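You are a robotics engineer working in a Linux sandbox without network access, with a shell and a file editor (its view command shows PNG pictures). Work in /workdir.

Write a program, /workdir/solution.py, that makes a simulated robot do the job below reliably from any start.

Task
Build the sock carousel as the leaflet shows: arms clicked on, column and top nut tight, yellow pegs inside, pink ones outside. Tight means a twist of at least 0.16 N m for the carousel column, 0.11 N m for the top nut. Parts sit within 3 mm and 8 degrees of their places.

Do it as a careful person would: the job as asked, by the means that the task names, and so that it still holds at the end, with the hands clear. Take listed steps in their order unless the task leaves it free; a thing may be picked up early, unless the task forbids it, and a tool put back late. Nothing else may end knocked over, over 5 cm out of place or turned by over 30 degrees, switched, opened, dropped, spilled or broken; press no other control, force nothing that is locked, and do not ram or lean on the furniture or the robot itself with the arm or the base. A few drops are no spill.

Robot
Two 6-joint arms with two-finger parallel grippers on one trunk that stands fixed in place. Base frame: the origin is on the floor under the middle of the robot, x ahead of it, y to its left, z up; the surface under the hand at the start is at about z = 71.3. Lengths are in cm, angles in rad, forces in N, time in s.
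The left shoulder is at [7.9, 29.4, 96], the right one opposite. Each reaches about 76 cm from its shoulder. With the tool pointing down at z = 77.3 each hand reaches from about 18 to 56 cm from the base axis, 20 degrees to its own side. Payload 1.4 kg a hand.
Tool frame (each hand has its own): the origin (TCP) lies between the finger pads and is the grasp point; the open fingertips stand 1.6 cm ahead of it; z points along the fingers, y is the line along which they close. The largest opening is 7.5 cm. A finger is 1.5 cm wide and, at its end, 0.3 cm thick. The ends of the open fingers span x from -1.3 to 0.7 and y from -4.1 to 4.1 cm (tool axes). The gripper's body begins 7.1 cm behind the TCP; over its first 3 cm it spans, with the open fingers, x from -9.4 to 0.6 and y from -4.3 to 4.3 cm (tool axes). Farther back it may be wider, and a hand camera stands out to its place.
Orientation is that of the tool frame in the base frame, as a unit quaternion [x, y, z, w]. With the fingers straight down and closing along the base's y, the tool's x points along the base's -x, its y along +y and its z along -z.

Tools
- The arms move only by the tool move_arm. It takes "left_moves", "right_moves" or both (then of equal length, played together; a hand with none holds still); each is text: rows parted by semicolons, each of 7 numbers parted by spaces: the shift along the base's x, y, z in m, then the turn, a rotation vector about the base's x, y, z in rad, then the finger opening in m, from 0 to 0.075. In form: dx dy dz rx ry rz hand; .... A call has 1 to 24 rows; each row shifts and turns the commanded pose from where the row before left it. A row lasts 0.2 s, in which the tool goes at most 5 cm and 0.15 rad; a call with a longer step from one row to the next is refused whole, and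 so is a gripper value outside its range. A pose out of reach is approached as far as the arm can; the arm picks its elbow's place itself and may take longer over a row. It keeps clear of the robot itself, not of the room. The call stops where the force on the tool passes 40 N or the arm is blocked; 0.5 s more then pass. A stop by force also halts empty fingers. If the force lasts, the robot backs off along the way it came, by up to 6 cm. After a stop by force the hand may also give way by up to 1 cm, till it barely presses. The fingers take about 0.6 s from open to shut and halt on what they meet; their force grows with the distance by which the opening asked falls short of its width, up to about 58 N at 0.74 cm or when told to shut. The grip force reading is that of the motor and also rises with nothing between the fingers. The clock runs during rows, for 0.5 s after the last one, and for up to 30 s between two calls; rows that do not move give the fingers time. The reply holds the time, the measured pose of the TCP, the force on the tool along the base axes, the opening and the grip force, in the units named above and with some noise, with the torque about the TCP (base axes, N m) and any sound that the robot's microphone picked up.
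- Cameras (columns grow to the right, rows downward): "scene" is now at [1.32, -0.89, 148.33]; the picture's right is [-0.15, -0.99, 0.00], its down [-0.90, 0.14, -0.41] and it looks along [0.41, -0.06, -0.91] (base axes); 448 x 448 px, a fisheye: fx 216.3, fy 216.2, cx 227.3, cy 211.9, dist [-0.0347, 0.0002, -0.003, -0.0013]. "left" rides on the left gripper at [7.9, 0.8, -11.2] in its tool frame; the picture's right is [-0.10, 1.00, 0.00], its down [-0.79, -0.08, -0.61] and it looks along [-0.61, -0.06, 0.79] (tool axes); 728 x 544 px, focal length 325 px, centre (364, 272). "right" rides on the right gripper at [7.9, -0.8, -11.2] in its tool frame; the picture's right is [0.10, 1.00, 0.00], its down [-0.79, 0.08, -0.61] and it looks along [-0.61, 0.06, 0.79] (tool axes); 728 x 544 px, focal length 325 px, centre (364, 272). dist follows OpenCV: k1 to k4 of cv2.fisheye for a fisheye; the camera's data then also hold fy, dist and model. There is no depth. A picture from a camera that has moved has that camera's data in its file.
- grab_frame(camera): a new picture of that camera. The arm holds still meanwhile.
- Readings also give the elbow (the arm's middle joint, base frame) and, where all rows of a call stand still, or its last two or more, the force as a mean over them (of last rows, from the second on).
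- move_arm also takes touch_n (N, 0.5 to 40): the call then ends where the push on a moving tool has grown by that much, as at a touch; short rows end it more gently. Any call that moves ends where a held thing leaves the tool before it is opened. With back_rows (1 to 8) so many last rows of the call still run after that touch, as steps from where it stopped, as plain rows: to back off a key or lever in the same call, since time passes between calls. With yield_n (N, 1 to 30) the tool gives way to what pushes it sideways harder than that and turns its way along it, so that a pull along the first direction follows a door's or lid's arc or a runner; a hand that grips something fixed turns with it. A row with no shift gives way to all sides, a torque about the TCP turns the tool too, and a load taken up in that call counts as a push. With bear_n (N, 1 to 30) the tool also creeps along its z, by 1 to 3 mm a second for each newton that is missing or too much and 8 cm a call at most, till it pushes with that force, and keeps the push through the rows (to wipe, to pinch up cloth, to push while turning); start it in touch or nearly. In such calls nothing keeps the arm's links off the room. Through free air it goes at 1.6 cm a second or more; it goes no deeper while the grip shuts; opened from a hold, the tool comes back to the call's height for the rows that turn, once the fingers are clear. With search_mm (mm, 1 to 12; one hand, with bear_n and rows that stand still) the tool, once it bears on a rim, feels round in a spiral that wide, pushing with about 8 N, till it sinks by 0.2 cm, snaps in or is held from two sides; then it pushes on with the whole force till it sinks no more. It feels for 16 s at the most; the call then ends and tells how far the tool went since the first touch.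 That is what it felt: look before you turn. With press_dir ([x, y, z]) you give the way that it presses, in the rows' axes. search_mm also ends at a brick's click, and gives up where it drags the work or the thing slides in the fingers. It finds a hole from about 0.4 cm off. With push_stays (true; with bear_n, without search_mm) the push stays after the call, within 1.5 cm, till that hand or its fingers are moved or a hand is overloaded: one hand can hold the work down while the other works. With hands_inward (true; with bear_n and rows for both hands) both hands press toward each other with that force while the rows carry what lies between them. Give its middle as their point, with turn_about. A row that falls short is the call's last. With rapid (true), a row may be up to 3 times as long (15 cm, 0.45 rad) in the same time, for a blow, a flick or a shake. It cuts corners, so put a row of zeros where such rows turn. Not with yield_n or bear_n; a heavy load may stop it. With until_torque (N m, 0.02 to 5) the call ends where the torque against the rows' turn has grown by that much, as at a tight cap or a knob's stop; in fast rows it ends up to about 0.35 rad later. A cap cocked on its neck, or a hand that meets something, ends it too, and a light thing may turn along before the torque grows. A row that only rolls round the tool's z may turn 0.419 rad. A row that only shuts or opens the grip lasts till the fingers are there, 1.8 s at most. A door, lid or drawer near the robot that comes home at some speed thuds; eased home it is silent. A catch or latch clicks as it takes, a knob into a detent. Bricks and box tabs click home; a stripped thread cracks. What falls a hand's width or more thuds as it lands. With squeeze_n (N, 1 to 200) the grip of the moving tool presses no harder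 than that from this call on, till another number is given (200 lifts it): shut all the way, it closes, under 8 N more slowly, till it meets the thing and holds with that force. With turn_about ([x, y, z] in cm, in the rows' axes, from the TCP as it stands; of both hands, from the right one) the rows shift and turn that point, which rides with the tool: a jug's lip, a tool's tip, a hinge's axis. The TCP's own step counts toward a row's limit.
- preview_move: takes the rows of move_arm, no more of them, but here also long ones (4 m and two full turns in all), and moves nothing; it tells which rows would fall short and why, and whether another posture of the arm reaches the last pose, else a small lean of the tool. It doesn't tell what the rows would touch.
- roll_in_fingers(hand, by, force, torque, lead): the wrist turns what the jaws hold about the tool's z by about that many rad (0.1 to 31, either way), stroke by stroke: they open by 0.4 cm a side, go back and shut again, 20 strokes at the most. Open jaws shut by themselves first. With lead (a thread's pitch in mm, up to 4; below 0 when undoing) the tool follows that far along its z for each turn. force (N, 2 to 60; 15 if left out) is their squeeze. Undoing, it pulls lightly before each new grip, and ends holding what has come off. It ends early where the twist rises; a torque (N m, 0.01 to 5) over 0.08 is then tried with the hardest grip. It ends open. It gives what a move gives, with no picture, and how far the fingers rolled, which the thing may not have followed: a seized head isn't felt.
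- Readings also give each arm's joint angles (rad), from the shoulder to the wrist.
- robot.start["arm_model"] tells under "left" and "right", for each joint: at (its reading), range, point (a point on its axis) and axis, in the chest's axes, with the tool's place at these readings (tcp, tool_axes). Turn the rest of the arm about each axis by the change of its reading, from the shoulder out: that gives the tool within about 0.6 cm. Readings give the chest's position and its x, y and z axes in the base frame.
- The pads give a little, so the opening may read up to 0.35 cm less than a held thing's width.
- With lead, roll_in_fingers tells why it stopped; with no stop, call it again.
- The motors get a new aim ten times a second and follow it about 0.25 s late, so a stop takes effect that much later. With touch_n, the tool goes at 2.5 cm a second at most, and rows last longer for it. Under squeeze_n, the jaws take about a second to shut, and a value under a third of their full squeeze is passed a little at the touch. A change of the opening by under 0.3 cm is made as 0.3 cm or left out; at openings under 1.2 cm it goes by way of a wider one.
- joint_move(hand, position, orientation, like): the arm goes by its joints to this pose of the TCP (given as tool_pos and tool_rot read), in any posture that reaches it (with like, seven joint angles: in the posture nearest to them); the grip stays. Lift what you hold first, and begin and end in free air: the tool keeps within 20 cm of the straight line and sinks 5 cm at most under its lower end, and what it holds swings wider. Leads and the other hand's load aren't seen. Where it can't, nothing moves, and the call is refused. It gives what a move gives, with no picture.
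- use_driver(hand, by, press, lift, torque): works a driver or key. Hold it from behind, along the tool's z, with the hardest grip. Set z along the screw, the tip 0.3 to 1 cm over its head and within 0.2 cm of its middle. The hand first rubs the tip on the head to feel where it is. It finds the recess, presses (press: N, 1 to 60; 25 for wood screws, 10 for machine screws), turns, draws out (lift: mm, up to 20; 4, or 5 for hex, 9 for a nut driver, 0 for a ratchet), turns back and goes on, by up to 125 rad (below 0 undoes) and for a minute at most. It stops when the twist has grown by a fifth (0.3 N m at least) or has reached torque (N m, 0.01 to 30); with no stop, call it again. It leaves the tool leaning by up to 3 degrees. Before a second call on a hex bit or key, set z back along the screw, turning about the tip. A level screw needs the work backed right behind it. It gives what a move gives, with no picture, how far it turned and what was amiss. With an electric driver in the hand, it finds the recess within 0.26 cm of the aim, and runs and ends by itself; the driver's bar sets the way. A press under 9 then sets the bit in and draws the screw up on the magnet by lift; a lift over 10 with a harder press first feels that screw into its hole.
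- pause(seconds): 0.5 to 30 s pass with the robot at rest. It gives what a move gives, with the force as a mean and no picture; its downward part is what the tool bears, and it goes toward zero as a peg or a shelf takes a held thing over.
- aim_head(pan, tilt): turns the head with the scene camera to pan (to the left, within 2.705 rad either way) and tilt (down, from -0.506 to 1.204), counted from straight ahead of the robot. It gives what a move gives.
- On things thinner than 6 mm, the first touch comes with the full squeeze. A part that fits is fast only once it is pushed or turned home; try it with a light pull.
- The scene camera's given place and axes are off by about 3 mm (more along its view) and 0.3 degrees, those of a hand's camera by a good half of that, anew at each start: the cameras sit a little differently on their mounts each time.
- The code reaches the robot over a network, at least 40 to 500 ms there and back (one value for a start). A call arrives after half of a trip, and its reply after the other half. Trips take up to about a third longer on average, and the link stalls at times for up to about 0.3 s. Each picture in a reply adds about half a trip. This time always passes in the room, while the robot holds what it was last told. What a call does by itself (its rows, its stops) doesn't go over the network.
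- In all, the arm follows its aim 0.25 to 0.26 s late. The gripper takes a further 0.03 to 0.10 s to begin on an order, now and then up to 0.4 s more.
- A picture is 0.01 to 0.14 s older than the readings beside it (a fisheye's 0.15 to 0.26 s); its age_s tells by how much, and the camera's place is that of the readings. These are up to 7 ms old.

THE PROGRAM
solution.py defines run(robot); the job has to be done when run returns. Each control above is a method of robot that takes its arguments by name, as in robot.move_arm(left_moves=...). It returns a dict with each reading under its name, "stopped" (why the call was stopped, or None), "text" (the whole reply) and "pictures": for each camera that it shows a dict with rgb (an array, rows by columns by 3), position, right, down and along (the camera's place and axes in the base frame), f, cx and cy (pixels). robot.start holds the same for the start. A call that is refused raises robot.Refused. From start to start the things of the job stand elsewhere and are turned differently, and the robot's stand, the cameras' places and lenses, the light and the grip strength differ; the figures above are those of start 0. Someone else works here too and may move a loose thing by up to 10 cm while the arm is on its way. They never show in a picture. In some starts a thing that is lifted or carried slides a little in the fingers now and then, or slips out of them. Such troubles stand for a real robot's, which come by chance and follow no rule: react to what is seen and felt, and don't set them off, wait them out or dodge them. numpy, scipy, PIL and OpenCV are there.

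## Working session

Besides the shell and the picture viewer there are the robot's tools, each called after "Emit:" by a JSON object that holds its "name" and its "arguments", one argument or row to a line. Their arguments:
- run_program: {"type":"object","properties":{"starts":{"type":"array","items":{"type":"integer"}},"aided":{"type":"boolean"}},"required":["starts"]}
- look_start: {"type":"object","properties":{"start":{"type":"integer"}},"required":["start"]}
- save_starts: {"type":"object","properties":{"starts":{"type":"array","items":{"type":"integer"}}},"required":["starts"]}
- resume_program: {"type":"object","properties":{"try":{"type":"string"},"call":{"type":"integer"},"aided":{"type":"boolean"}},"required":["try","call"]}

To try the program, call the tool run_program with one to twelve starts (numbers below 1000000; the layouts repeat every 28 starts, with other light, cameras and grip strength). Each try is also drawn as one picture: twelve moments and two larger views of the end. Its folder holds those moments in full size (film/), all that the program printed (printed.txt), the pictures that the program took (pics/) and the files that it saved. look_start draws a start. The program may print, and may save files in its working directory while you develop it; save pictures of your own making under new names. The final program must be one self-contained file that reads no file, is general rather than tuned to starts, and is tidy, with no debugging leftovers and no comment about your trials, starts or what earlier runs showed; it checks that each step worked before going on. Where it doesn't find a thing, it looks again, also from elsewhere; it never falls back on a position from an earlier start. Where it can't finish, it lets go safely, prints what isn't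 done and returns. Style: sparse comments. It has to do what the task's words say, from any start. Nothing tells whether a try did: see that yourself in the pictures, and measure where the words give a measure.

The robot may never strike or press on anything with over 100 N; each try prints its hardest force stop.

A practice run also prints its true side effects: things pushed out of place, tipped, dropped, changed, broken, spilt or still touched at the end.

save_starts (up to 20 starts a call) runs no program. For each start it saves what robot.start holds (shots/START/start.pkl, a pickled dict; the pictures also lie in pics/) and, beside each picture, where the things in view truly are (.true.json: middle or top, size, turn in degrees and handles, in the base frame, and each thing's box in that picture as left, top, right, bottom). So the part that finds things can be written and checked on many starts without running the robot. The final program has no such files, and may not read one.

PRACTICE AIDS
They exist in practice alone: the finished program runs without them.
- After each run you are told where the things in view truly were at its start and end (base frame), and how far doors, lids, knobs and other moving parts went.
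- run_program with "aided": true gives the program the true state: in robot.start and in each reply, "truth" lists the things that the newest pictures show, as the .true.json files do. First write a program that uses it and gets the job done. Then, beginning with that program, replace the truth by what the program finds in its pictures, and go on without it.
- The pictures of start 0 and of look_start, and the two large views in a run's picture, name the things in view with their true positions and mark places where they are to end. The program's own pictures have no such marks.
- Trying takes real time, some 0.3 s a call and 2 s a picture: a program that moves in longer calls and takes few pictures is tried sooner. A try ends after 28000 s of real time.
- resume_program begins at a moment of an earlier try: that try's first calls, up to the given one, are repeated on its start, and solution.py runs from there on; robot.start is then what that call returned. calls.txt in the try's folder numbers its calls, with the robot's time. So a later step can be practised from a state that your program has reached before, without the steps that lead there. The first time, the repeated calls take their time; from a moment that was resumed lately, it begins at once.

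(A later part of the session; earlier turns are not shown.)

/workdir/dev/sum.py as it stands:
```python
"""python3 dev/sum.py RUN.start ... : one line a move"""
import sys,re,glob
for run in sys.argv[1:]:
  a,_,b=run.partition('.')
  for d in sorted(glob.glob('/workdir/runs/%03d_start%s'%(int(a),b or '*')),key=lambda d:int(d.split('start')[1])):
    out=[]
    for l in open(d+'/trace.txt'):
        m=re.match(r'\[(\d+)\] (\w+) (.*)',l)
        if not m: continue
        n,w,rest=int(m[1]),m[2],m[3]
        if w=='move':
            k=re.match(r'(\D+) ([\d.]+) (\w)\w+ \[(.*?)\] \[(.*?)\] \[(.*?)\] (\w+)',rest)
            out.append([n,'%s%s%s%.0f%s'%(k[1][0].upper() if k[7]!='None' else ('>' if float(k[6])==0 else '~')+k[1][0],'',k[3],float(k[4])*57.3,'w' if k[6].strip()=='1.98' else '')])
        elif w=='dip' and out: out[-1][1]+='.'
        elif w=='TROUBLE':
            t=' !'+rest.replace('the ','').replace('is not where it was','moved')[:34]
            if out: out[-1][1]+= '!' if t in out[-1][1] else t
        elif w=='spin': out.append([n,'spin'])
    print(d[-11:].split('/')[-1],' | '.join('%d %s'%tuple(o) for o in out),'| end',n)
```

Emit:
{"name": "run_program", "arguments": {
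  "starts": [96,97,98,99,100,101,102,103,104,105,106,107],
  "aided": true
}}

```text
start 96: the program ran to its end; ended at 1516 s after 855 calls; force stops 0; side effects: none; picture: runs/081_start96/film.png
truly, at the start (base frame, cm): weighted carousel foot middle [31.2, 19.4, 75.8], turned -52.0 degrees; carousel hub middle [56.7, 4.2, 75.1], turned -25.0 degrees; carousel arm middle [34.8, -3.0, 74.5], turned -32.0 degrees; carousel arm middle [61.6, -22.4, 74.5], turned 156.0 degrees; carousel arm middle [40.6, 2.2, 74.5], turned -38.0 degrees; carousel arm middle [46.5, 2.2, 74.5], turned -44.0 degrees; yellow sock peg middle [61.5, -11.7, 76.6], turned -99.0 degrees; yellow sock peg middle [48.9, -5.6, 76.6], turned -93.0 degrees; yellow sock peg middle [71.9, 3.7, 76.6], turned -62.0 degrees; yellow sock peg middle [44.1, -5.0, 76.6], turned -125.0 degrees; pink sock peg middle [22.8, 4.0, 76.6], turned 27.0 degrees; pink sock peg middle [48.6, 8.4, 76.6], turned -110.0 degrees; pink sock peg middle [45.9, 13.8, 76.6], turned 20.0 degrees; pink sock peg middle [24.9, 8.7, 76.6], turned -132.0 degrees; carousel column middle [51.1, 12.7, 79.9], turned 133.0 degrees; top nut middle [64.4, -2.6, 75.0], turned 66.0 degrees
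truly, at the end (base frame, cm): weighted carousel foot middle [31.2, 19.3, 75.8], turned -52.0 degrees; carousel hub middle [31.2, 19.4, 85.8], turned -33.0 degrees; carousel arm middle [34.4, 24.4, 86.4], turned 57.0 degrees; carousel arm middle [27.9, 14.4, 86.4], turned -123.0 degrees; carousel arm middle [36.2, 16.2, 86.4], turned -32.0 degrees; carousel arm middle [26.1, 22.6, 86.4], turned 147.0 degrees; yellow sock peg middle [34.4, 24.4, 85.6], turned -124.0 degrees; yellow sock peg middle [36.2, 16.2, 85.6], turned -31.0 degrees; yellow sock peg middle [26.2, 22.6, 85.6], turned -32.0 degrees; yellow sock peg middle [28.0, 14.4, 85.6], turned -125.0 degrees; pink sock peg middle [23.1, 24.6, 85.6], turned -30.0 degrees; pink sock peg middle [36.5, 27.4, 85.6], turned 57.0 degrees; pink sock peg middle [39.4, 14.2, 85.6], turned -32.0 degrees; pink sock peg middle [25.9, 11.3, 85.6], turned -124.0 degrees; carousel column middle [31.2, 19.3, 82.1], turned 64.0 degrees; top nut middle [31.2, 19.3, 88.0], turned 90.0 degrees
Trying again: the arm is not where it was
Trying again: the arm is not where it was
Trying again: the yellow peg is not where it was

start 97: the program ran to its end; ended at 1389 s after 944 calls; force stops 0; side effects: none; picture: runs/081_start97/film.png
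truly, at the start (base frame, cm): weighted carousel foot middle [28.0, 23.6, 75.8], turned -50.0 degrees; carousel hub middle [52.8, 8.1, 75.1], turned -39.0 degrees; carousel arm middle [27.5, 6.3, 74.5], turned -39.0 degrees; carousel arm middle [60.9, -11.0, 74.5], turned 12.0 degrees; carousel arm middle [38.9, 0.2, 74.5], turned -43.0 degrees; carousel arm middle [42.0, 7.1, 74.5], turned -44.0 degrees; yellow sock peg middle [48.9, 2.9, 76.6], turned 14.0 degrees; yellow sock peg middle [47.9, -21.2, 76.6], turned -40.0 degrees; yellow sock peg middle [40.7, -19.1, 76.6], turned 25.0 degrees; yellow sock peg middle [33.2, 12.2, 76.6], turned 35.0 degrees; pink sock peg middle [33.7, 5.9, 76.6], turned -164.0 degrees; pink sock peg middle [26.6, -3.1, 76.6], turned -32.0 degrees; pink sock peg middle [71.2, 4.2, 76.6], turned 65.0 degrees; carousel column middle [42.7, 16.1, 75.6], turned 107.0 degrees; top nut middle [64.5, -1.9, 75.0], turned -46.0 degrees; carousel leaflet middle [54.7, 28.7, 87.3], turned -43.0 degrees
truly, at the end (base frame, cm): weighted carousel foot middle [28.0, 23.6, 75.8], turned -50.0 degrees; carousel hub middle [28.0, 23.5, 85.8], turned 125.0 degrees; carousel arm middle [31.4, 18.6, 86.4], turned -57.0 degrees; carousel arm middle [23.1, 20.1, 86.4], turned -146.0 degrees; carousel arm middle [24.5, 28.4, 86.4], turned 126.0 degrees; carousel arm middle [32.9, 27.0, 86.4], turned 36.0 degrees; yellow sock peg middle [24.5, 28.4, 85.6], turned 127.0 degrees; yellow sock peg middle [23.2, 20.2, 85.6], turned 34.0 degrees; yellow sock peg middle [31.4, 18.6, 85.6], turned 123.0 degrees; yellow sock peg middle [32.9, 27.0, 85.6], turned 37.0 degrees; pink sock peg middle [35.9, 29.2, 85.6], turned -143.0 degrees; pink sock peg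 middle [33.4, 15.5, 85.6], turned -57.0 degrees; pink sock peg middle [20.1, 18.1, 85.6], turned -147.0 degrees; pink sock peg middle [22.4, 31.3, 85.6], turned -53.0 degrees; carousel column middle [28.0, 23.6, 82.1], turned 75.0 degrees; top nut middle [28.0, 23.6, 88.0], turned -35.0 degrees

start 98: the program ran to its end; ended at 1381 s after 800 calls; force stops 0; side effects: none; picture: runs/081_start98/film.png
truly, at the start (base frame, cm): weighted carousel foot middle [46.6, 6.4, 75.8], turned -81.0 degrees; carousel hub middle [58.1, -21.3, 75.1], turned 166.0 degrees; carousel arm middle [35.7, -16.8, 74.5], turned -92.0 degrees; carousel arm middle [40.9, -15.4, 74.5], turned -99.0 degrees; carousel arm middle [45.4, -17.0, 74.5], turned -86.0 degrees; carousel arm middle [49.7, -16.5, 74.5], turned -82.0 degrees; yellow sock peg middle [55.5, -46.3, 76.6], turned 5.0 degrees; yellow sock peg middle [41.2, -42.5, 76.6], turned 136.0 degrees; yellow sock peg middle [33.1, -7.9, 76.6], turned -19.0 degrees; yellow sock peg middle [31.7, -16.7, 76.6], turned 178.0 degrees; pink sock peg middle [54.5, -29.5, 76.6], turned 105.0 degrees; pink sock peg middle [64.4, -42.4, 76.6], turned 50.0 degrees; pink sock peg middle [32.3, -1.7, 76.6], turned 60.0 degrees; pink sock peg middle [39.8, -7.3, 76.6], turned -169.0 degrees; carousel column middle [55.4, -7.4, 75.6], turned 8.0 degrees; top nut middle [73.6, -38.1, 75.0], turned 130.0 degrees
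truly, at the end (base frame, cm): weighted carousel foot middle [46.7, 6.5, 75.8], turned -83.0 degrees; carousel hub middle [46.7, 6.6, 85.8], turned 140.0 degrees; carousel arm middle [51.2, 2.7, 86.4], turned -41.0 degrees; carousel arm middle [50.5, 11.2, 86.4], turned 50.0 degrees; carousel arm middle [42.2, 10.5, 86.4], turned 138.0 degrees; carousel arm middle [42.9, 2.0, 86.4], turned -129.0 degrees; yellow sock peg middle [42.9, 2.0, 85.6], turned -130.0 degrees; yellow sock peg middle [50.5, 11.1, 85.6], turned 48.0 degrees; yellow sock peg middle [51.2, 2.8, 85.6], turned 140.0 degrees; pink sock peg middle [40.6, -0.9, 85.6], turned -129.0 degrees; pink sock peg middle [52.9, 14.0, 85.6], turned 50.0 degrees; pink sock peg middle [39.4, 12.9, 85.6], turned 137.0 degrees; carousel column middle [46.7, 6.5, 82.2], turned -178.0 degrees; top nut middle [46.7, 6.5, 88.0], turned 161.0 degrees; sock middle [2.3, -57.5, 71.8], its own corners (two of the hem, then the upper outer ends) [[20.1, -64.8, 72.2], [6.3, -49.5, 71.5], [-17.6, -55.7, 71.6], [-14.8, -63.3, 71.7]], the middle of its top edge [7.5, -57.9, 71.5], 100% lying open; peg block middle [42.5, -29.5, 75.2], turned -90.0 degrees

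start 99: the program ran to its end; ended at 1489 s after 957 calls; force stops 0; side effects: none; picture: runs/081_start99/film.png
truly, at the start (base frame, cm): weighted carousel foot middle [35.2, 22.9, 75.8], turned -81.0 degrees; carousel hub middle [60.0, 6.7, 75.1], turned -46.0 degrees; carousel arm middle [41.5, -8.6, 74.5], turned -107.0 degrees; carousel arm middle [36.4, 4.2, 74.5], turned 127.0 degrees; carousel arm middle [47.4, 0.7, 74.5], turned 130.0 degrees; carousel arm middle [49.4, 7.0, 74.5], turned -47.0 degrees; yellow sock peg middle [47.4, 15.5, 76.6], turned -94.0 degrees; yellow sock peg middle [57.0, 15.4, 76.6], turned 11.0 degrees; yellow sock peg middle [54.7, 11.1, 76.6], turned -52.0 degrees; pink sock peg middle [61.2, -20.8, 76.6], turned 35.0 degrees; pink sock peg middle [54.9, -22.9, 76.6], turned -23.0 degrees; pink sock peg middle [50.7, -19.8, 76.6], turned 146.0 degrees; pink sock peg middle [29.2, 3.7, 76.6], turned -154.0 degrees; carousel column middle [71.0, -7.6, 75.6], turned 81.0 degrees; top nut middle [65.4, 1.0, 75.0], turned 125.0 degrees; crank grip middle [24.0, 37.5, 75.7], turned 135.0 degrees
truly, at the end (base frame, cm): weighted carousel foot middle [35.2, 22.9, 75.8], turned -81.0 degrees; carousel hub middle [35.2, 22.9, 85.8], turned 137.0 degrees; carousel arm middle [39.2, 27.4, 86.4], turned 49.0 degrees; carousel arm middle [31.1, 18.6, 86.4], turned -134.0 degrees; carousel arm middle [39.5, 18.8, 86.4], turned -44.0 degrees; carousel arm middle [30.9, 27.0, 86.4], turned 136.0 degrees; yellow sock peg middle [39.5, 18.8, 85.6], turned 137.0 degrees; yellow sock peg middle [30.9, 27.0, 85.6], turned 137.0 degrees; yellow sock peg middle [39.2, 27.3, 85.6], turned 50.0 degrees; yellow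 sock peg middle [31.1, 18.6, 85.6], turned -134.0 degrees; pink sock peg middle [28.2, 29.6, 85.6], turned -43.0 degrees; pink sock peg middle [28.6, 16.0, 85.6], turned 46.0 degrees; pink sock peg middle [42.1, 16.2, 85.6], turned -45.0 degrees; pink sock peg middle [41.6, 30.1, 85.6], turned 49.0 degrees; carousel column middle [35.2, 22.9, 82.1], turned -166.0 degrees; top nut middle [35.2, 22.9, 88.0], turned 105.0 degrees
Trying again: the pink peg is not where it was

start 100: the program ran to its end; ended at 2077 s after 1223 calls; force stops 0; side effects: none; picture: runs/081_start100/film.png
truly, at the start (base frame, cm): weighted carousel foot middle [34.1, 19.3, 75.8], turned -40.0 degrees; carousel hub middle [66.0, -17.7, 75.1], turned 162.0 degrees; carousel arm middle [29.0, -6.2, 74.5], turned 125.0 degrees; carousel arm middle [43.3, -3.0, 74.5], turned 165.0 degrees; carousel arm middle [60.2, 0.8, 74.5], turned 26.0 degrees; carousel arm middle [44.0, 5.2, 74.5], turned -51.0 degrees; yellow sock peg middle [59.9, -13.6, 76.6], turned 132.0 degrees; yellow sock peg middle [39.7, -8.8, 76.6], turned -60.0 degrees; yellow sock peg middle [49.9, 10.7, 76.6], turned -27.0 degrees; yellow sock peg middle [53.5, 13.4, 76.6], turned -44.0 degrees; pink sock peg middle [35.6, -3.6, 76.6], turned 68.0 degrees; pink sock peg middle [35.0, 3.2, 76.6], turned 143.0 degrees; pink sock peg middle [66.0, -1.0, 76.6], turned 70.0 degrees; pink sock peg middle [44.2, 14.8, 76.6], turned -118.0 degrees; carousel column middle [23.0, 6.6, 75.6], turned 139.0 degrees; top nut middle [73.9, -7.9, 75.0], turned -27.0 degrees
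truly, at the end (base frame, cm): weighted carousel foot middle [34.0, 19.3, 75.8], turned -40.0 degrees; carousel hub middle [34.1, 19.3, 85.8], turned 93.0 degrees; carousel arm middle [33.8, 25.3, 86.4], turned 93.0 degrees; carousel arm middle [40.0, 19.6, 86.4], turned 3.0 degrees; carousel arm middle [34.4, 13.3, 86.4], turned -87.0 degrees; carousel arm middle [28.1, 19.0, 86.4], turned -178.0 degrees; yellow sock peg middle [33.7, 25.2, 85.6], turned 93.0 degrees; yellow sock peg middle [40.0, 19.6, 85.6], turned 3.0 degrees; yellow sock peg middle [28.1, 19.0, 85.6], turned 3.0 degrees; yellow sock peg middle [34.4, 13.4, 85.6], turned -87.0 degrees; pink sock peg middle [24.4, 18.9, 85.6], turned -179.0 degrees; pink sock peg middle [43.7, 19.8, 85.6], turned -177.0 degrees; pink sock peg middle [33.5, 28.9, 85.6], turned 92.0 degrees; pink sock peg middle [34.6, 9.7, 85.6], turned -88.0 degrees; carousel column middle [34.0, 19.3, 82.2], turned 102.0 degrees; top nut middle [34.0, 19.3, 88.0], turned 45.0 degrees
Trying again: the yellow peg is not where it was
Trying again: the arm does not click
Trying again: the arm is not where it was
Trying again: the arm is not where it was
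Trying again: the arm is not where it was
Trying again: the arm is not where it was
Trying again: the fingers do not get round the arm
Trying again: the fingers do not get round the arm
Trying again: the fingers do not get round the arm
Trying again: the fingers do not get round the arm
Trying again: the nut does not follow the fingertips
Trying again: no hand can take hold of the nut
Trying again: the nut is not where it was
Trying again: the nut is not where it was
Trying again: the nut is not where it was
Trying again: the nut is not where it was
Trying again: the nut is not where it was
Trying again: the nut is not where it was
Trying again: the nut is not where it was
Trying again: no hand can take hold of the yellow peg

start 101: the program ran to its end; ended at 1226 s after 863 calls; force stops 0; side effects: none; picture: runs/081_start101/film.png
truly, at the start (base frame, cm): weighted carousel foot middle [34.3, -4.1, 75.8], turned -78.0 degrees; carousel hub middle [26.1, -52.7, 75.1], turned -47.0 degrees; carousel arm middle [19.7, -22.3, 74.5], turned 93.0 degrees; carousel arm middle [23.9, -24.7, 74.5], turned -96.0 degrees; carousel arm middle [30.3, -20.8, 74.5], turned -79.0 degrees; yellow sock peg middle [43.0, -37.6, 76.6], turned -106.0 degrees; yellow sock peg middle [38.1, -39.3, 76.6], turned 163.0 degrees; yellow sock peg middle [21.1, -2.5, 76.6], turned 67.0 degrees; yellow sock peg middle [52.4, -51.8, 76.6], turned 14.0 degrees; pink sock peg middle [18.2, -30.5, 76.6], turned -177.0 degrees; pink sock peg middle [53.3, -47.8, 76.6], turned -28.0 degrees; pink sock peg middle [34.8, -33.4, 76.6], turned -172.0 degrees; pink sock peg middle [32.9, -50.9, 76.6], turned 12.0 degrees; carousel column middle [41.0, -19.6, 75.6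], turned -36.0 degrees; top nut middle [42.5, -31.2, 75.0], turned -97.0 degrees; peg block middle [25.2, -38.3, 75.2], turned -86.0 degrees
truly, at the end (base frame, cm): weighted carousel foot middle [34.2, -4.1, 75.8], turned -78.0 degrees; carousel hub middle [34.2, -4.2, 85.8], turned -7.0 degrees; carousel arm middle [40.2, -4.9, 86.4], turned -7.0 degrees; carousel arm middle [28.3, -3.2, 86.4], turned 170.0 degrees; carousel arm middle [35.0, 1.8, 86.4], turned 82.0 degrees; carousel arm middle [33.6, -10.1, 86.4], turned -96.0 degrees; yellow sock peg middle [28.4, -3.2, 85.6], turned 169.0 degrees; yellow sock peg middle [35.0, 1.8, 85.6], turned -98.0 degrees; yellow sock peg middle [33.6, -10.0, 85.6], turned -97.0 degrees; yellow sock peg middle [40.2, -4.9, 85.6], turned -8.0 degrees; pink sock peg middle [35.5, 5.4, 85.6], turned -97.0 degrees; pink sock peg middle [43.8, -5.3, 85.6], turned -9.0 degrees; pink sock peg middle [24.7, -2.5, 85.6], turned 170.0 degrees; pink sock peg middle [33.2, -13.7, 85.6], turned 82.0 degrees; carousel column middle [34.2, -4.1, 82.1], turned -175.0 degrees; top nut middle [34.2, -4.1, 88.0], turned 12.0 degrees
Trying again: no free way for the right arm

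start 102: the program ran to its end; ended at 1474 s after 838 calls; force stops 0; side effects: none; picture: runs/081_start102/film.png
truly, at the start (base frame, cm): weighted carousel foot middle [27.9, 24.0, 75.8], turned -109.0 degrees; carousel hub middle [55.3, -15.0, 75.1], turned -74.0 degrees; carousel arm middle [30.2, -4.7, 74.5], turned 0.0 degrees; carousel arm middle [33.6, 1.3, 74.5], turned -44.0 degrees; carousel arm middle [38.8, 3.6, 74.5], turned -41.0 degrees; carousel arm middle [38.7, 12.3, 74.5], turned -56.0 degrees; yellow sock peg middle [61.9, -1.9, 76.6], turned -108.0 degrees; yellow sock peg middle [35.7, -10.4, 76.6], turned 140.0 degrees; yellow sock peg middle [46.1, 2.0, 76.6], turned -149.0 degrees; yellow sock peg middle [44.3, 14.9, 76.6], turned -130.0 degrees; pink sock peg middle [24.2, 1.7, 76.6], turned 67.0 degrees; pink sock peg middle [53.9, -23.5, 76.6], turned 68.0 degrees; pink sock peg middle [33.4, 10.5, 76.6], turned -56.0 degrees; carousel column middle [54.0, 5.1, 75.6], turned -2.0 degrees; top nut middle [68.0, -4.7, 75.0], turned -13.0 degrees; carousel leaflet middle [56.1, 28.7, 87.3], turned -46.0 degrees
truly, at the end (base frame, cm): weighted carousel foot middle [27.9, 23.9, 75.8], turned -109.0 degrees; carousel hub middle [28.0, 24.0, 85.8], turned 59.0 degrees; carousel arm middle [22.9, 27.1, 86.4], turned 148.0 degrees; carousel arm middle [33.1, 20.9, 86.4], turned -31.0 degrees; carousel arm middle [31.0, 29.1, 86.4], turned 59.0 degrees; carousel arm middle [24.9, 18.8, 86.4], turned -121.0 degrees; yellow sock peg middle [25.0, 18.8, 85.6], turned -120.0 degrees; yellow sock peg middle [31.0, 29.1, 85.6], turned -121.0 degrees; yellow sock peg middle [22.9, 27.1, 85.6], turned -32.0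 degrees; pink sock peg middle [19.8, 29.0, 85.6], turned -32.0 degrees; pink sock peg middle [32.9, 32.2, 85.6], turned 60.0 degrees; carousel column middle [27.9, 23.9, 82.1], turned 65.0 degrees; top nut middle [27.9, 23.9, 88.0], turned -19.0 degrees; spacer sleeve middle [19.8, 53.0, 76.3], turned -45.0 degrees; thumb nut middle [19.3, 44.3, 74.7], turned 135.0 degrees; spacer sleeve middle [23.7, 49.1, 76.3], turned -45.0 degrees
Trying again: the column is not where it was

start 103: the program ran to its end; ended at 1143 s after 637 calls; force stops 0; side effects: none; picture: runs/081_start103/film.png
truly, at the start (base frame, cm): weighted carousel foot middle [37.2, 22.4, 75.8], turned -28.0 degrees; carousel hub middle [59.9, 6.8, 75.1], turned -40.0 degrees; carousel arm middle [40.7, -6.7, 74.5], turned -58.0 degrees; carousel arm middle [43.4, 0.7, 74.5], turned -47.0 degrees; carousel arm middle [51.8, 16.2, 74.5], turned -46.0 degrees; carousel arm middle [46.7, 4.9, 74.5], turned 140.0 degrees; yellow sock peg middle [65.7, 3.1, 76.6], turned -159.0 degrees; yellow sock peg middle [64.8, -18.7, 76.6], turned -14.0 degrees; yellow sock peg middle [67.5, -4.8, 76.6], turned -127.0 degrees; yellow sock peg middle [45.3, -17.2, 76.6], turned -170.0 degrees; pink sock peg middle [62.4, -15.1, 76.6], turned -146.0 degrees; pink sock peg middle [45.6, 12.2, 76.6], turned 6.0 degrees; pink sock peg middle [54.7, -19.0, 76.6], turned 97.0 degrees; pink sock peg middle [49.3, -4.4, 76.6], turned 142.0 degrees; carousel column middle [33.1, 3.1, 75.6], turned -113.0 degrees; top nut middle [73.6, -2.3, 75.0], turned -66.0 degrees
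truly, at the end (base frame, cm): weighted carousel foot middle [37.2, 22.4, 75.8], turned -28.0 degrees; carousel arm middle [34.9, 16.9, 86.4], turned -112.0 degrees; yellow sock peg middle [64.8, -18.7, 76.6], turned -14.0 degrees; pink sock peg middle [62.4, -15.1, 76.6], turned -146.0 degrees; carousel column middle [37.2, 22.4, 82.1], turned -168.0 degrees; top nut middle [75.9, 2.5, 75.0], turned -82.0 degrees; peg block middle [54.0, -8.4, 75.2], turned -43.0 degrees; carousel leaflet middle [62.7, 27.8, 87.3], turned -44.0 degrees; sock middle [45.8, -56.7, 71.8], its own corners (two of the hem, then the upper outer ends) [[63.6, -49.3, 72.2], [43.0, -48.2, 71.5], [30.5, -69.5, 71.6], [37.8, -72.9, 71.7]], the middle of its top edge [49.7, -53.3, 71.5], 100% lying open
Trying again: the nut does not follow the fingertips
Trying again: the nut does not follow the fingertips
Trying again: no hand can take hold of the nut
Trying again: no hand can take hold of the nut
Trying again: no hand can take hold of the nut
Trying again: the nut does not follow the fingertips
Trying again: no hand can take hold of the nut
Trying again: no hand can take hold of the nut
Trying again: no hand can take hold of the nut
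Trying again: no hand can take hold of the nut
Trying again: no hand can take hold of the nut
Trying again: no hand can take hold of the nut
Trying again: no hand can take hold of the nut
Trying again: no hand can take hold of the nut
Trying again: no hand can take hold of the nut
Trying again: no hand can take hold of the nut
Trying again: no hand can take hold of the nut
Trying again: no hand can take hold of the nut
Trying again: no hand can take hold of the nut
Trying again: no hand can take hold of the nut
Traceback (most recent call last):
  File "solution.py", line 3124, in run
    W.build()
    ~~~~~~~^^
  File "solution.py", line 2896, in build
    if self.attempt(self.next_step):
       ~~~~~~~~~~~~^^^^^^^^^^^^^^^^
  File "solution.py", line 2865, in attempt
    raise Trouble('too many setbacks')
<run_path>.Trouble: too many setbacks

start 104: the program ran to its end; ended at 796 s after 459 calls; force stops 0; side effects: none; picture: runs/081_start104/film.png
truly, at the start (base frame, cm): weighted carousel foot middle [32.2, 23.9, 75.8], turned -66.0 degrees; carousel hub middle [55.3, 11.5, 75.1], turned 93.0 degrees; carousel arm middle [32.7, 1.6, 74.5], turned 179.0 degrees; carousel arm middle [72.1, -1.7, 74.5], turned -66.0 degrees; carousel arm middle [42.5, 7.1, 74.5], turned -44.0 degrees; carousel arm middle [41.2, 3.7, 74.5], turned -42.0 degrees; yellow sock peg middle [61.6, 4.9, 76.6], turned -96.0 degrees; yellow sock peg middle [65.9, 7.3, 76.6], turned -172.0 degrees; yellow sock peg middle [39.4, -9.3, 76.6], turned -77.0 degrees; yellow sock peg middle [48.2, 17.3, 76.6], turned 10.0 degrees; pink sock peg middle [63.2, 10.0, 76.6], turned -118.0 degrees; pink sock peg middle [46.6, 21.7, 76.6], turned -35.0 degrees; pink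 sock peg middle [29.5, 7.9, 76.6], turned -123.0 degrees; pink sock peg middle [40.2, -3.8, 76.6], turned 139.0 degrees; carousel column middle [43.8, 12.7, 75.6], turned -54.0 degrees; top nut middle [58.4, -17.2, 75.0], turned -22.0 degrees
truly, at the end (base frame, cm): weighted carousel foot middle [32.2, 23.8, 75.8], turned -66.0 degrees; carousel hub middle [32.2, 23.9, 85.8], turned 103.0 degrees; carousel arm middle [26.4, 22.5, 86.4], turned -167.0 degrees; carousel arm middle [71.2, 2.0, 74.5], turned -68.0 degrees; carousel arm middle [33.5, 18.0, 86.4], turned -77.0 degrees; carousel arm middle [38.0, 25.2, 86.4], turned 13.0 degrees; yellow sock peg middle [61.6, 4.9, 76.6], turned -96.0 degrees; yellow sock peg middle [32.6, -0.3, 76.7], turned 121.0 degrees; yellow sock peg middle [39.4, -9.3, 76.6], turned -77.0 degrees; pink sock peg middle [63.2, 10.0, 76.6], turned -118.0 degrees; pink sock peg middle [40.2, -3.8, 76.6], turned 139.0 degrees; carousel column middle [32.2, 23.8, 82.1], turned -163.0 degrees; top nut middle [58.4, -17.2, 75.0], turned -22.0 degrees; peg block middle [50.9, -5.0, 75.2], turned -45.0 degrees; carousel leaflet middle [59.0, 32.1, 87.3], turned -45.0 degrees; sock middle [42.3, -53.2, 71.8], its own corners (two of the hem, then the upper outer ends) [[60.1, -45.8, 72.2], [39.4, -44.7, 71.5], [26.9, -66.0, 71.6], [34.3, -69.4, 71.7]], the middle of its top edge [46.2, -49.8, 71.5], 100% lying open
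Trying again: no hand can take hold of the arm
Trying again: no hand can take hold of the arm
Trying again: no hand can take hold of the arm
Trying again: no hand can take hold of the arm
Trying again: no hand can take hold of the arm
Trying again: no hand can take hold of the arm
Trying again: no hand can take hold of the arm
Trying again: no hand can take hold of the arm
Trying again: no hand can take hold of the arm
Trying again: no hand can take hold of the arm
Trying again: no hand can take hold of the arm
Trying again: no hand can take hold of the arm
Trying again: no hand can take hold of the arm
Trying again: no hand can take hold of the arm
Traceback (most recent call last):
  File "solution.py", line 3124, in run
    W.build()
    ~~~~~~~^^
  File "solution.py", line 2896, in build
    if self.attempt(self.next_step):
       ~~~~~~~~~~~~^^^^^^^^^^^^^^^^
  File "solution.py", line 2865, in attempt
    raise Trouble('too many setbacks')
<run_path>.Trouble: too many setbacks

start 105: the program ran to its end; ended at 1332 s after 850 calls; force stops 0; side effects: none; picture: runs/081_start105/film.png
truly, at the start (base frame, cm): weighted carousel foot middle [38.0, 16.8, 75.8], turned -156.0 degrees; carousel hub middle [60.1, -0.2, 75.1], turned -29.0 degrees; carousel arm middle [33.5, -1.9, 74.5], turned 31.0 degrees; carousel arm middle [41.2, -6.4, 74.5], turned 133.0 degrees; carousel arm middle [45.8, -2.4, 74.5], turned -42.0 degrees; carousel arm middle [49.7, -0.9, 74.5], turned -43.0 degrees; yellow sock peg middle [54.3, 9.3, 76.6], turned -135.0 degrees; yellow sock peg middle [68.4, -12.5, 76.6], turned -97.0 degrees; yellow sock peg middle [35.7, -7.9, 76.6], turned -100.0 degrees; yellow sock peg middle [38.1, -15.3, 76.6],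 turned 51.0 degrees; pink sock peg middle [58.3, -26.2, 76.6], turned 13.0 degrees; pink sock peg middle [36.3, -12.3, 76.6], turned -142.0 degrees; pink sock peg middle [72.8, -15.8, 76.6], turned -104.0 degrees; pink sock peg middle [25.9, 5.8, 76.6], turned -135.0 degrees; carousel column middle [50.8, 5.7, 75.6], turned 131.0 degrees; top nut middle [66.8, -6.1, 75.0], turned 140.0 degrees
truly, at the end (base frame, cm): weighted carousel foot middle [38.0, 16.8, 75.8], turned -156.0 degrees; carousel hub middle [38.0, 16.8, 85.8], turned -104.0 degrees; carousel arm middle [32.2, 18.1, 86.4], turned 168.0 degrees; carousel arm middle [43.8, 15.3, 86.4], turned -14.0 degrees; carousel arm middle [36.6, 11.0, 86.4], turned -104.0 degrees; carousel arm middle [39.4, 22.6, 86.4], turned 77.0 degrees; yellow sock peg middle [43.8, 15.3, 85.6], turned 166.0 degrees; yellow sock peg middle [39.4, 22.5, 85.6], turned -102.0 degrees; yellow sock peg middle [32.2, 18.1, 85.6], turned -12.0 degrees; yellow sock peg middle [36.6, 11.0, 85.6], turned 75.0 degrees; pink sock peg middle [35.7, 7.4, 85.6], turned 76.0 degrees; pink sock peg middle [28.6, 18.9, 85.6], turned 166.0 degrees; pink sock peg middle [47.4, 14.5, 85.6], turned -15.0 degrees; pink sock peg middle [40.2, 26.1, 85.6], turned -103.0 degrees; carousel column middle [38.0, 16.8, 82.1], turned 81.0 degrees; top nut middle [38.0, 16.8, 88.0], turned -171.0 degrees
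Trying again: the nut is not where it was
Trying again: the yellow peg is not where it was
Trying again: the yellow peg is not where it was

start 106: the program ran to its end; ended at 1428 s after 958 calls; force stops 0; side effects: none; picture: runs/081_start106/film.png
truly, at the start (base frame, cm): weighted carousel foot middle [35.2, 18.7, 75.8], turned -56.0 degrees; carousel hub middle [63.7, 5.9, 75.1], turned 51.0 degrees; carousel arm middle [42.1, -9.0, 74.5], turned -22.0 degrees; carousel arm middle [46.6, -3.6, 74.5], turned -54.0 degrees; carousel arm middle [47.8, 1.6, 74.5], turned -42.0 degrees; carousel arm middle [47.5, 8.9, 74.5], turned -46.0 degrees; yellow sock peg middle [55.8, -16.4, 77.2], turned 130.0 degrees; yellow sock peg middle [39.7, 3.7, 76.6], turned 158.0 degrees; yellow sock peg middle [53.7, -22.3, 76.6], turned 140.0 degrees; yellow sock peg middle [69.3, 2.5, 76.6], turned -168.0 degrees; pink sock peg middle [45.7, 27.1, 76.6], turned 137.0 degrees; pink sock peg middle [26.6, 9.5, 76.6], turned -93.0 degrees; pink sock peg middle [55.9, 3.2, 76.6], turned 178.0 degrees; carousel column middle [56.4, 14.6, 75.6], turned 172.0 degrees; top nut middle [69.9, -15.0, 75.0], turned 105.0 degrees; peg block middle [55.9, -13.0, 75.2], turned -47.0 degrees
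truly, at the end (base frame, cm): weighted carousel foot middle [35.3, 18.8, 75.8], turned -58.0 degrees; carousel hub middle [35.3, 18.8, 85.8], turned 0.0 degrees; carousel arm middle [41.3, 18.8, 86.4], turned -1.0 degrees; carousel arm middle [29.3, 18.7, 86.4], turned -178.0 degrees; carousel arm middle [35.2, 12.9, 86.4], turned -91.0 degrees; carousel arm middle [35.4, 24.8, 86.4], turned 89.0 degrees; yellow sock peg middle [41.2, 18.8, 85.6], turned -2.0 degrees; yellow sock peg middle [29.4, 18.7, 85.6], turned -178.0 degrees; yellow sock peg middle [35.2, 12.9, 85.6], turned -91.0 degrees; yellow sock peg middle [35.4, 24.8, 85.6], turned 89.0 degrees; pink sock peg middle [35.2, 9.2, 85.6], turned -90.0 degrees; pink sock peg middle [35.5, 28.5, 85.6], turned 88.0 degrees; pink sock peg middle [25.6, 18.6, 85.6], turned 2.0 degrees; carousel column middle [35.3, 18.8, 82.1], turned -168.0 degrees; top nut middle [35.3, 18.8, 88.0], turned 178.0 degrees; winch plate middle [17.3, 55.5, 77.9], turned -45.0 degrees
Trying again: the yellow peg is not where it was

start 107: the program ran to its end; ended at 1212 s after 813 calls; force stops 0; side effects: none; picture: runs/081_start107/film.png
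truly, at the start (base frame, cm): weighted carousel foot middle [31.0, 19.2, 75.8], turned -56.0 degrees; carousel hub middle [55.6, 7.6, 75.1], turned -35.0 degrees; carousel arm middle [38.2, -8.1, 74.5], turned -44.0 degrees; carousel arm middle [38.9, -3.6, 74.5], turned -46.0 degrees; carousel arm middle [42.0, 1.0, 74.5], turned -68.0 degrees; carousel arm middle [48.8, 3.1, 74.5], turned 134.0 degrees; yellow sock peg middle [66.7, -2.7, 76.6], turned 136.0 degrees; yellow sock peg middle [60.6, 3.0, 76.6], turned -155.0 degrees; yellow sock peg middle [70.9, -0.1, 76.6], turned -103.0 degrees; yellow sock peg middle [51.7, -21.8, 76.6], turned -85.0 degrees; pink sock peg middle [27.7, -0.7, 76.6], turned 28.0 degrees; pink sock peg middle [55.9, -3.1, 76.6], turned 70.0 degrees; pink sock peg middle [58.8, -27.3, 76.6], turned -133.0 degrees; carousel column middle [46.6, 13.9, 75.6], turned -154.0 degrees; top nut middle [63.3, -19.8, 75.0], turned -61.0 degrees; peg block middle [50.9, -12.0, 75.2], turned -45.0 degrees
truly, at the end (base frame, cm): weighted carousel foot middle [31.0, 19.2, 75.8], turned -56.0 degrees; carousel hub middle [31.0, 19.1, 85.8], turned -46.0 degrees; carousel arm middle [26.8, 14.9, 86.4], turned -135.0 degrees; carousel arm middle [35.4, 23.2, 86.4], turned 42.0 degrees; carousel arm middle [35.2, 14.8, 86.4], turned -46.0 degrees; carousel arm middle [26.9, 23.4, 86.4], turned 134.0 degrees; yellow sock peg middle [35.4, 23.2, 85.6], turned -137.0 degrees; yellow sock peg middle [35.2, 14.8, 85.6], turned 136.0 degrees; yellow sock peg middle [26.9, 23.4, 85.7], turned -40.0 degrees; pink sock peg middle [38.1, 25.7, 85.6], turned -138.0 degrees; pink sock peg middle [24.3, 26.1, 85.6], turned 134.0 degrees; pink sock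 peg middle [37.7, 12.2, 85.6], turned -45.0 degrees; top nut middle [31.0, 19.2, 88.0], turned -29.0 degrees; thumb nut middle [18.7, 44.9, 74.7], turned 135.0 degrees; spacer sleeve middle [23.3, 49.5, 76.3], turned -45.0 degrees; winch leaflet middle [21.8, 67.1, 88.7], turned -45.0 degrees
Trying again: the column is not where it was
Trying again: the pink peg is not where it was
```

```bash
cd /workdir && python3 dev/sum.py 81 | cut -c1-220 | tail -80
```

```text
081_start96 44 ~pr10 | 63 Cl30. | 162 Hl30. | 195 Al20. | 223 Al10. | 262 Ar40 !arm moved  | 267 spin | 276 Ar52 !arm moved  | 282 ~al10 | 305 Al0. | 344 spin | 353 Ar30. | 387 Nr40.. | 517 Yr20. | 554 Yl30. | 587 Yr50. 
081_start97 45 ~cl-50 | 72 Cl30. | 167 ~yl20 | 188 Hl30. | 224 Al0. | 251 Al0. | 280 Ar40....... | 419 spin | 429 Ar40. | 476 Nr52.. | 607 Yl20. | 641 Yl20. | 671 Yr30.. | 726 spin | 736 Yr30. | 766 Pl10. | 797 Pl10. | 8
081_start98 43 ~cr115 | 64 Cr68. | 181 Hr30. | 210 Ar20.. | 257 Al30. | 291 Ar40. | 339 spin | 352 Ar30.. | 393 Nr52. | 505 Yr20. | 540 Yl20. | 578 Yr40. | 604 spin | 615 Yr20. | 650 Pr20. | 680 Pl10. | 724 spin | 731 Pr
081_start99 43 ~pr30 | 71 ~yr40 | 95 ~cr130 | 115 Cl68. | 226 Hl30. | 262 Al20... | 333 Al0. | 364 Al40. | 397 ~al10 | 416 Al10. | 453 Nl46..... | 628 Yl10.. | 662 Yl20. | 701 Yl10. | 729 Yl10. | 760 Pl10. | 792 Pl10. | 
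81_start100 45 ~al10 | 70 ~pr40 | 98 ~cl-90 | 121 Cl68. | 223 ~yl0 !yellow peg moved  | 229 Hr40...... | 313 Al20. | 343 Al20. | 373 Ar40. !arm does not click  | 447 Al0. | 478 Ar40 !arm moved  | 484 Ar40 !arm moved  | 4
81_start101 44 ~yr0w | 65 ~cr70 | 86 Cr68.. | 224 Hr20. | 257 Ar10. | 287 Ar10. | 331 Ar0 !no free way for right arm  | 354 Ar10. | 391 >ar46 | 399 Ar10. | 432 Nr20. | 548 Yr10. | 580 Yr20. | 610 Yr10. | 640 Yr20. | 671 
81_start102 44 ~cl90 !column moved  | 51 ~cl110 | 73 ~cr-40 | 98 Cr40. | 213 Hr40. | 244 Al10. | 274 Al0. | 313 Al0.. | 366 ~al10 | 390 Al0. | 419 ~nr52 | 447 Nl10. | 560 Yl20. | 593 Yl10. | 622 Yl10. | 649 Yl40w.. | 689
81_start103 42 ~al10 | 65 ~pr40 | 88 ~al30 | 111 Cl68. | 208 Hl40. | 242 Al10. | 274 Al20.. | 313 Al10. | 342 Al10. | 373 ~yr50 | 399 >nr52 !nut does not follow fingertips  | 411 >nr52 !nut does not follow fingertips  | 
81_start104 43 ~al10 | 66 Cr68. | 199 Hl30. | 233 Al20. | 266 Al20. | 293 Al0. | 322 >ar57 | 333 ~yl50 | 357 >ar57 !no hand can take hold of arm !!!!!!!!!!!!! | end 459
81_start105 42 ~ar30 | 63 ~cl-50 | 90 Cl0. | 181 Hl40. | 223 Al10. | 254 Al10. | 293 Al20. | 327 spin | 334 Al0. | 363 Nr52 !nut moved  | 373 Nr46. | 489 Yl20. | 519 Yl30. | 548 Yr50 !yellow peg moved  | 554 Yr40. | 589 
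81_start106 45 ~al30 | 70 ~al30 | 91 ~pl10 | 111 ~pr30 | 137 ~cl-90 | 162 Cl68... | 284 Hl40. | 325 Al0. | 354 Al20. | 400 Al10. | 438 spin | 446 Al10. | 477 Nr46.. | 605 Yl10. | 637 Yr30. | 680 spin | 690 Yr30. | 729 Yl
81_start107 45 ~pr50w | 70 ~cr-40 !column moved  | 77 ~cl-40 | 100 Cl30. | 195 Hl30. | 232 Al10. | 258 Al10. | 291 Al10. | 324 >ar30 | 335 Al20. | 368 Nr40. | 479 Yr20. | 522 Yl40. | 559 Yl50. | 598 spin | 605 Yl60w. | 6
```

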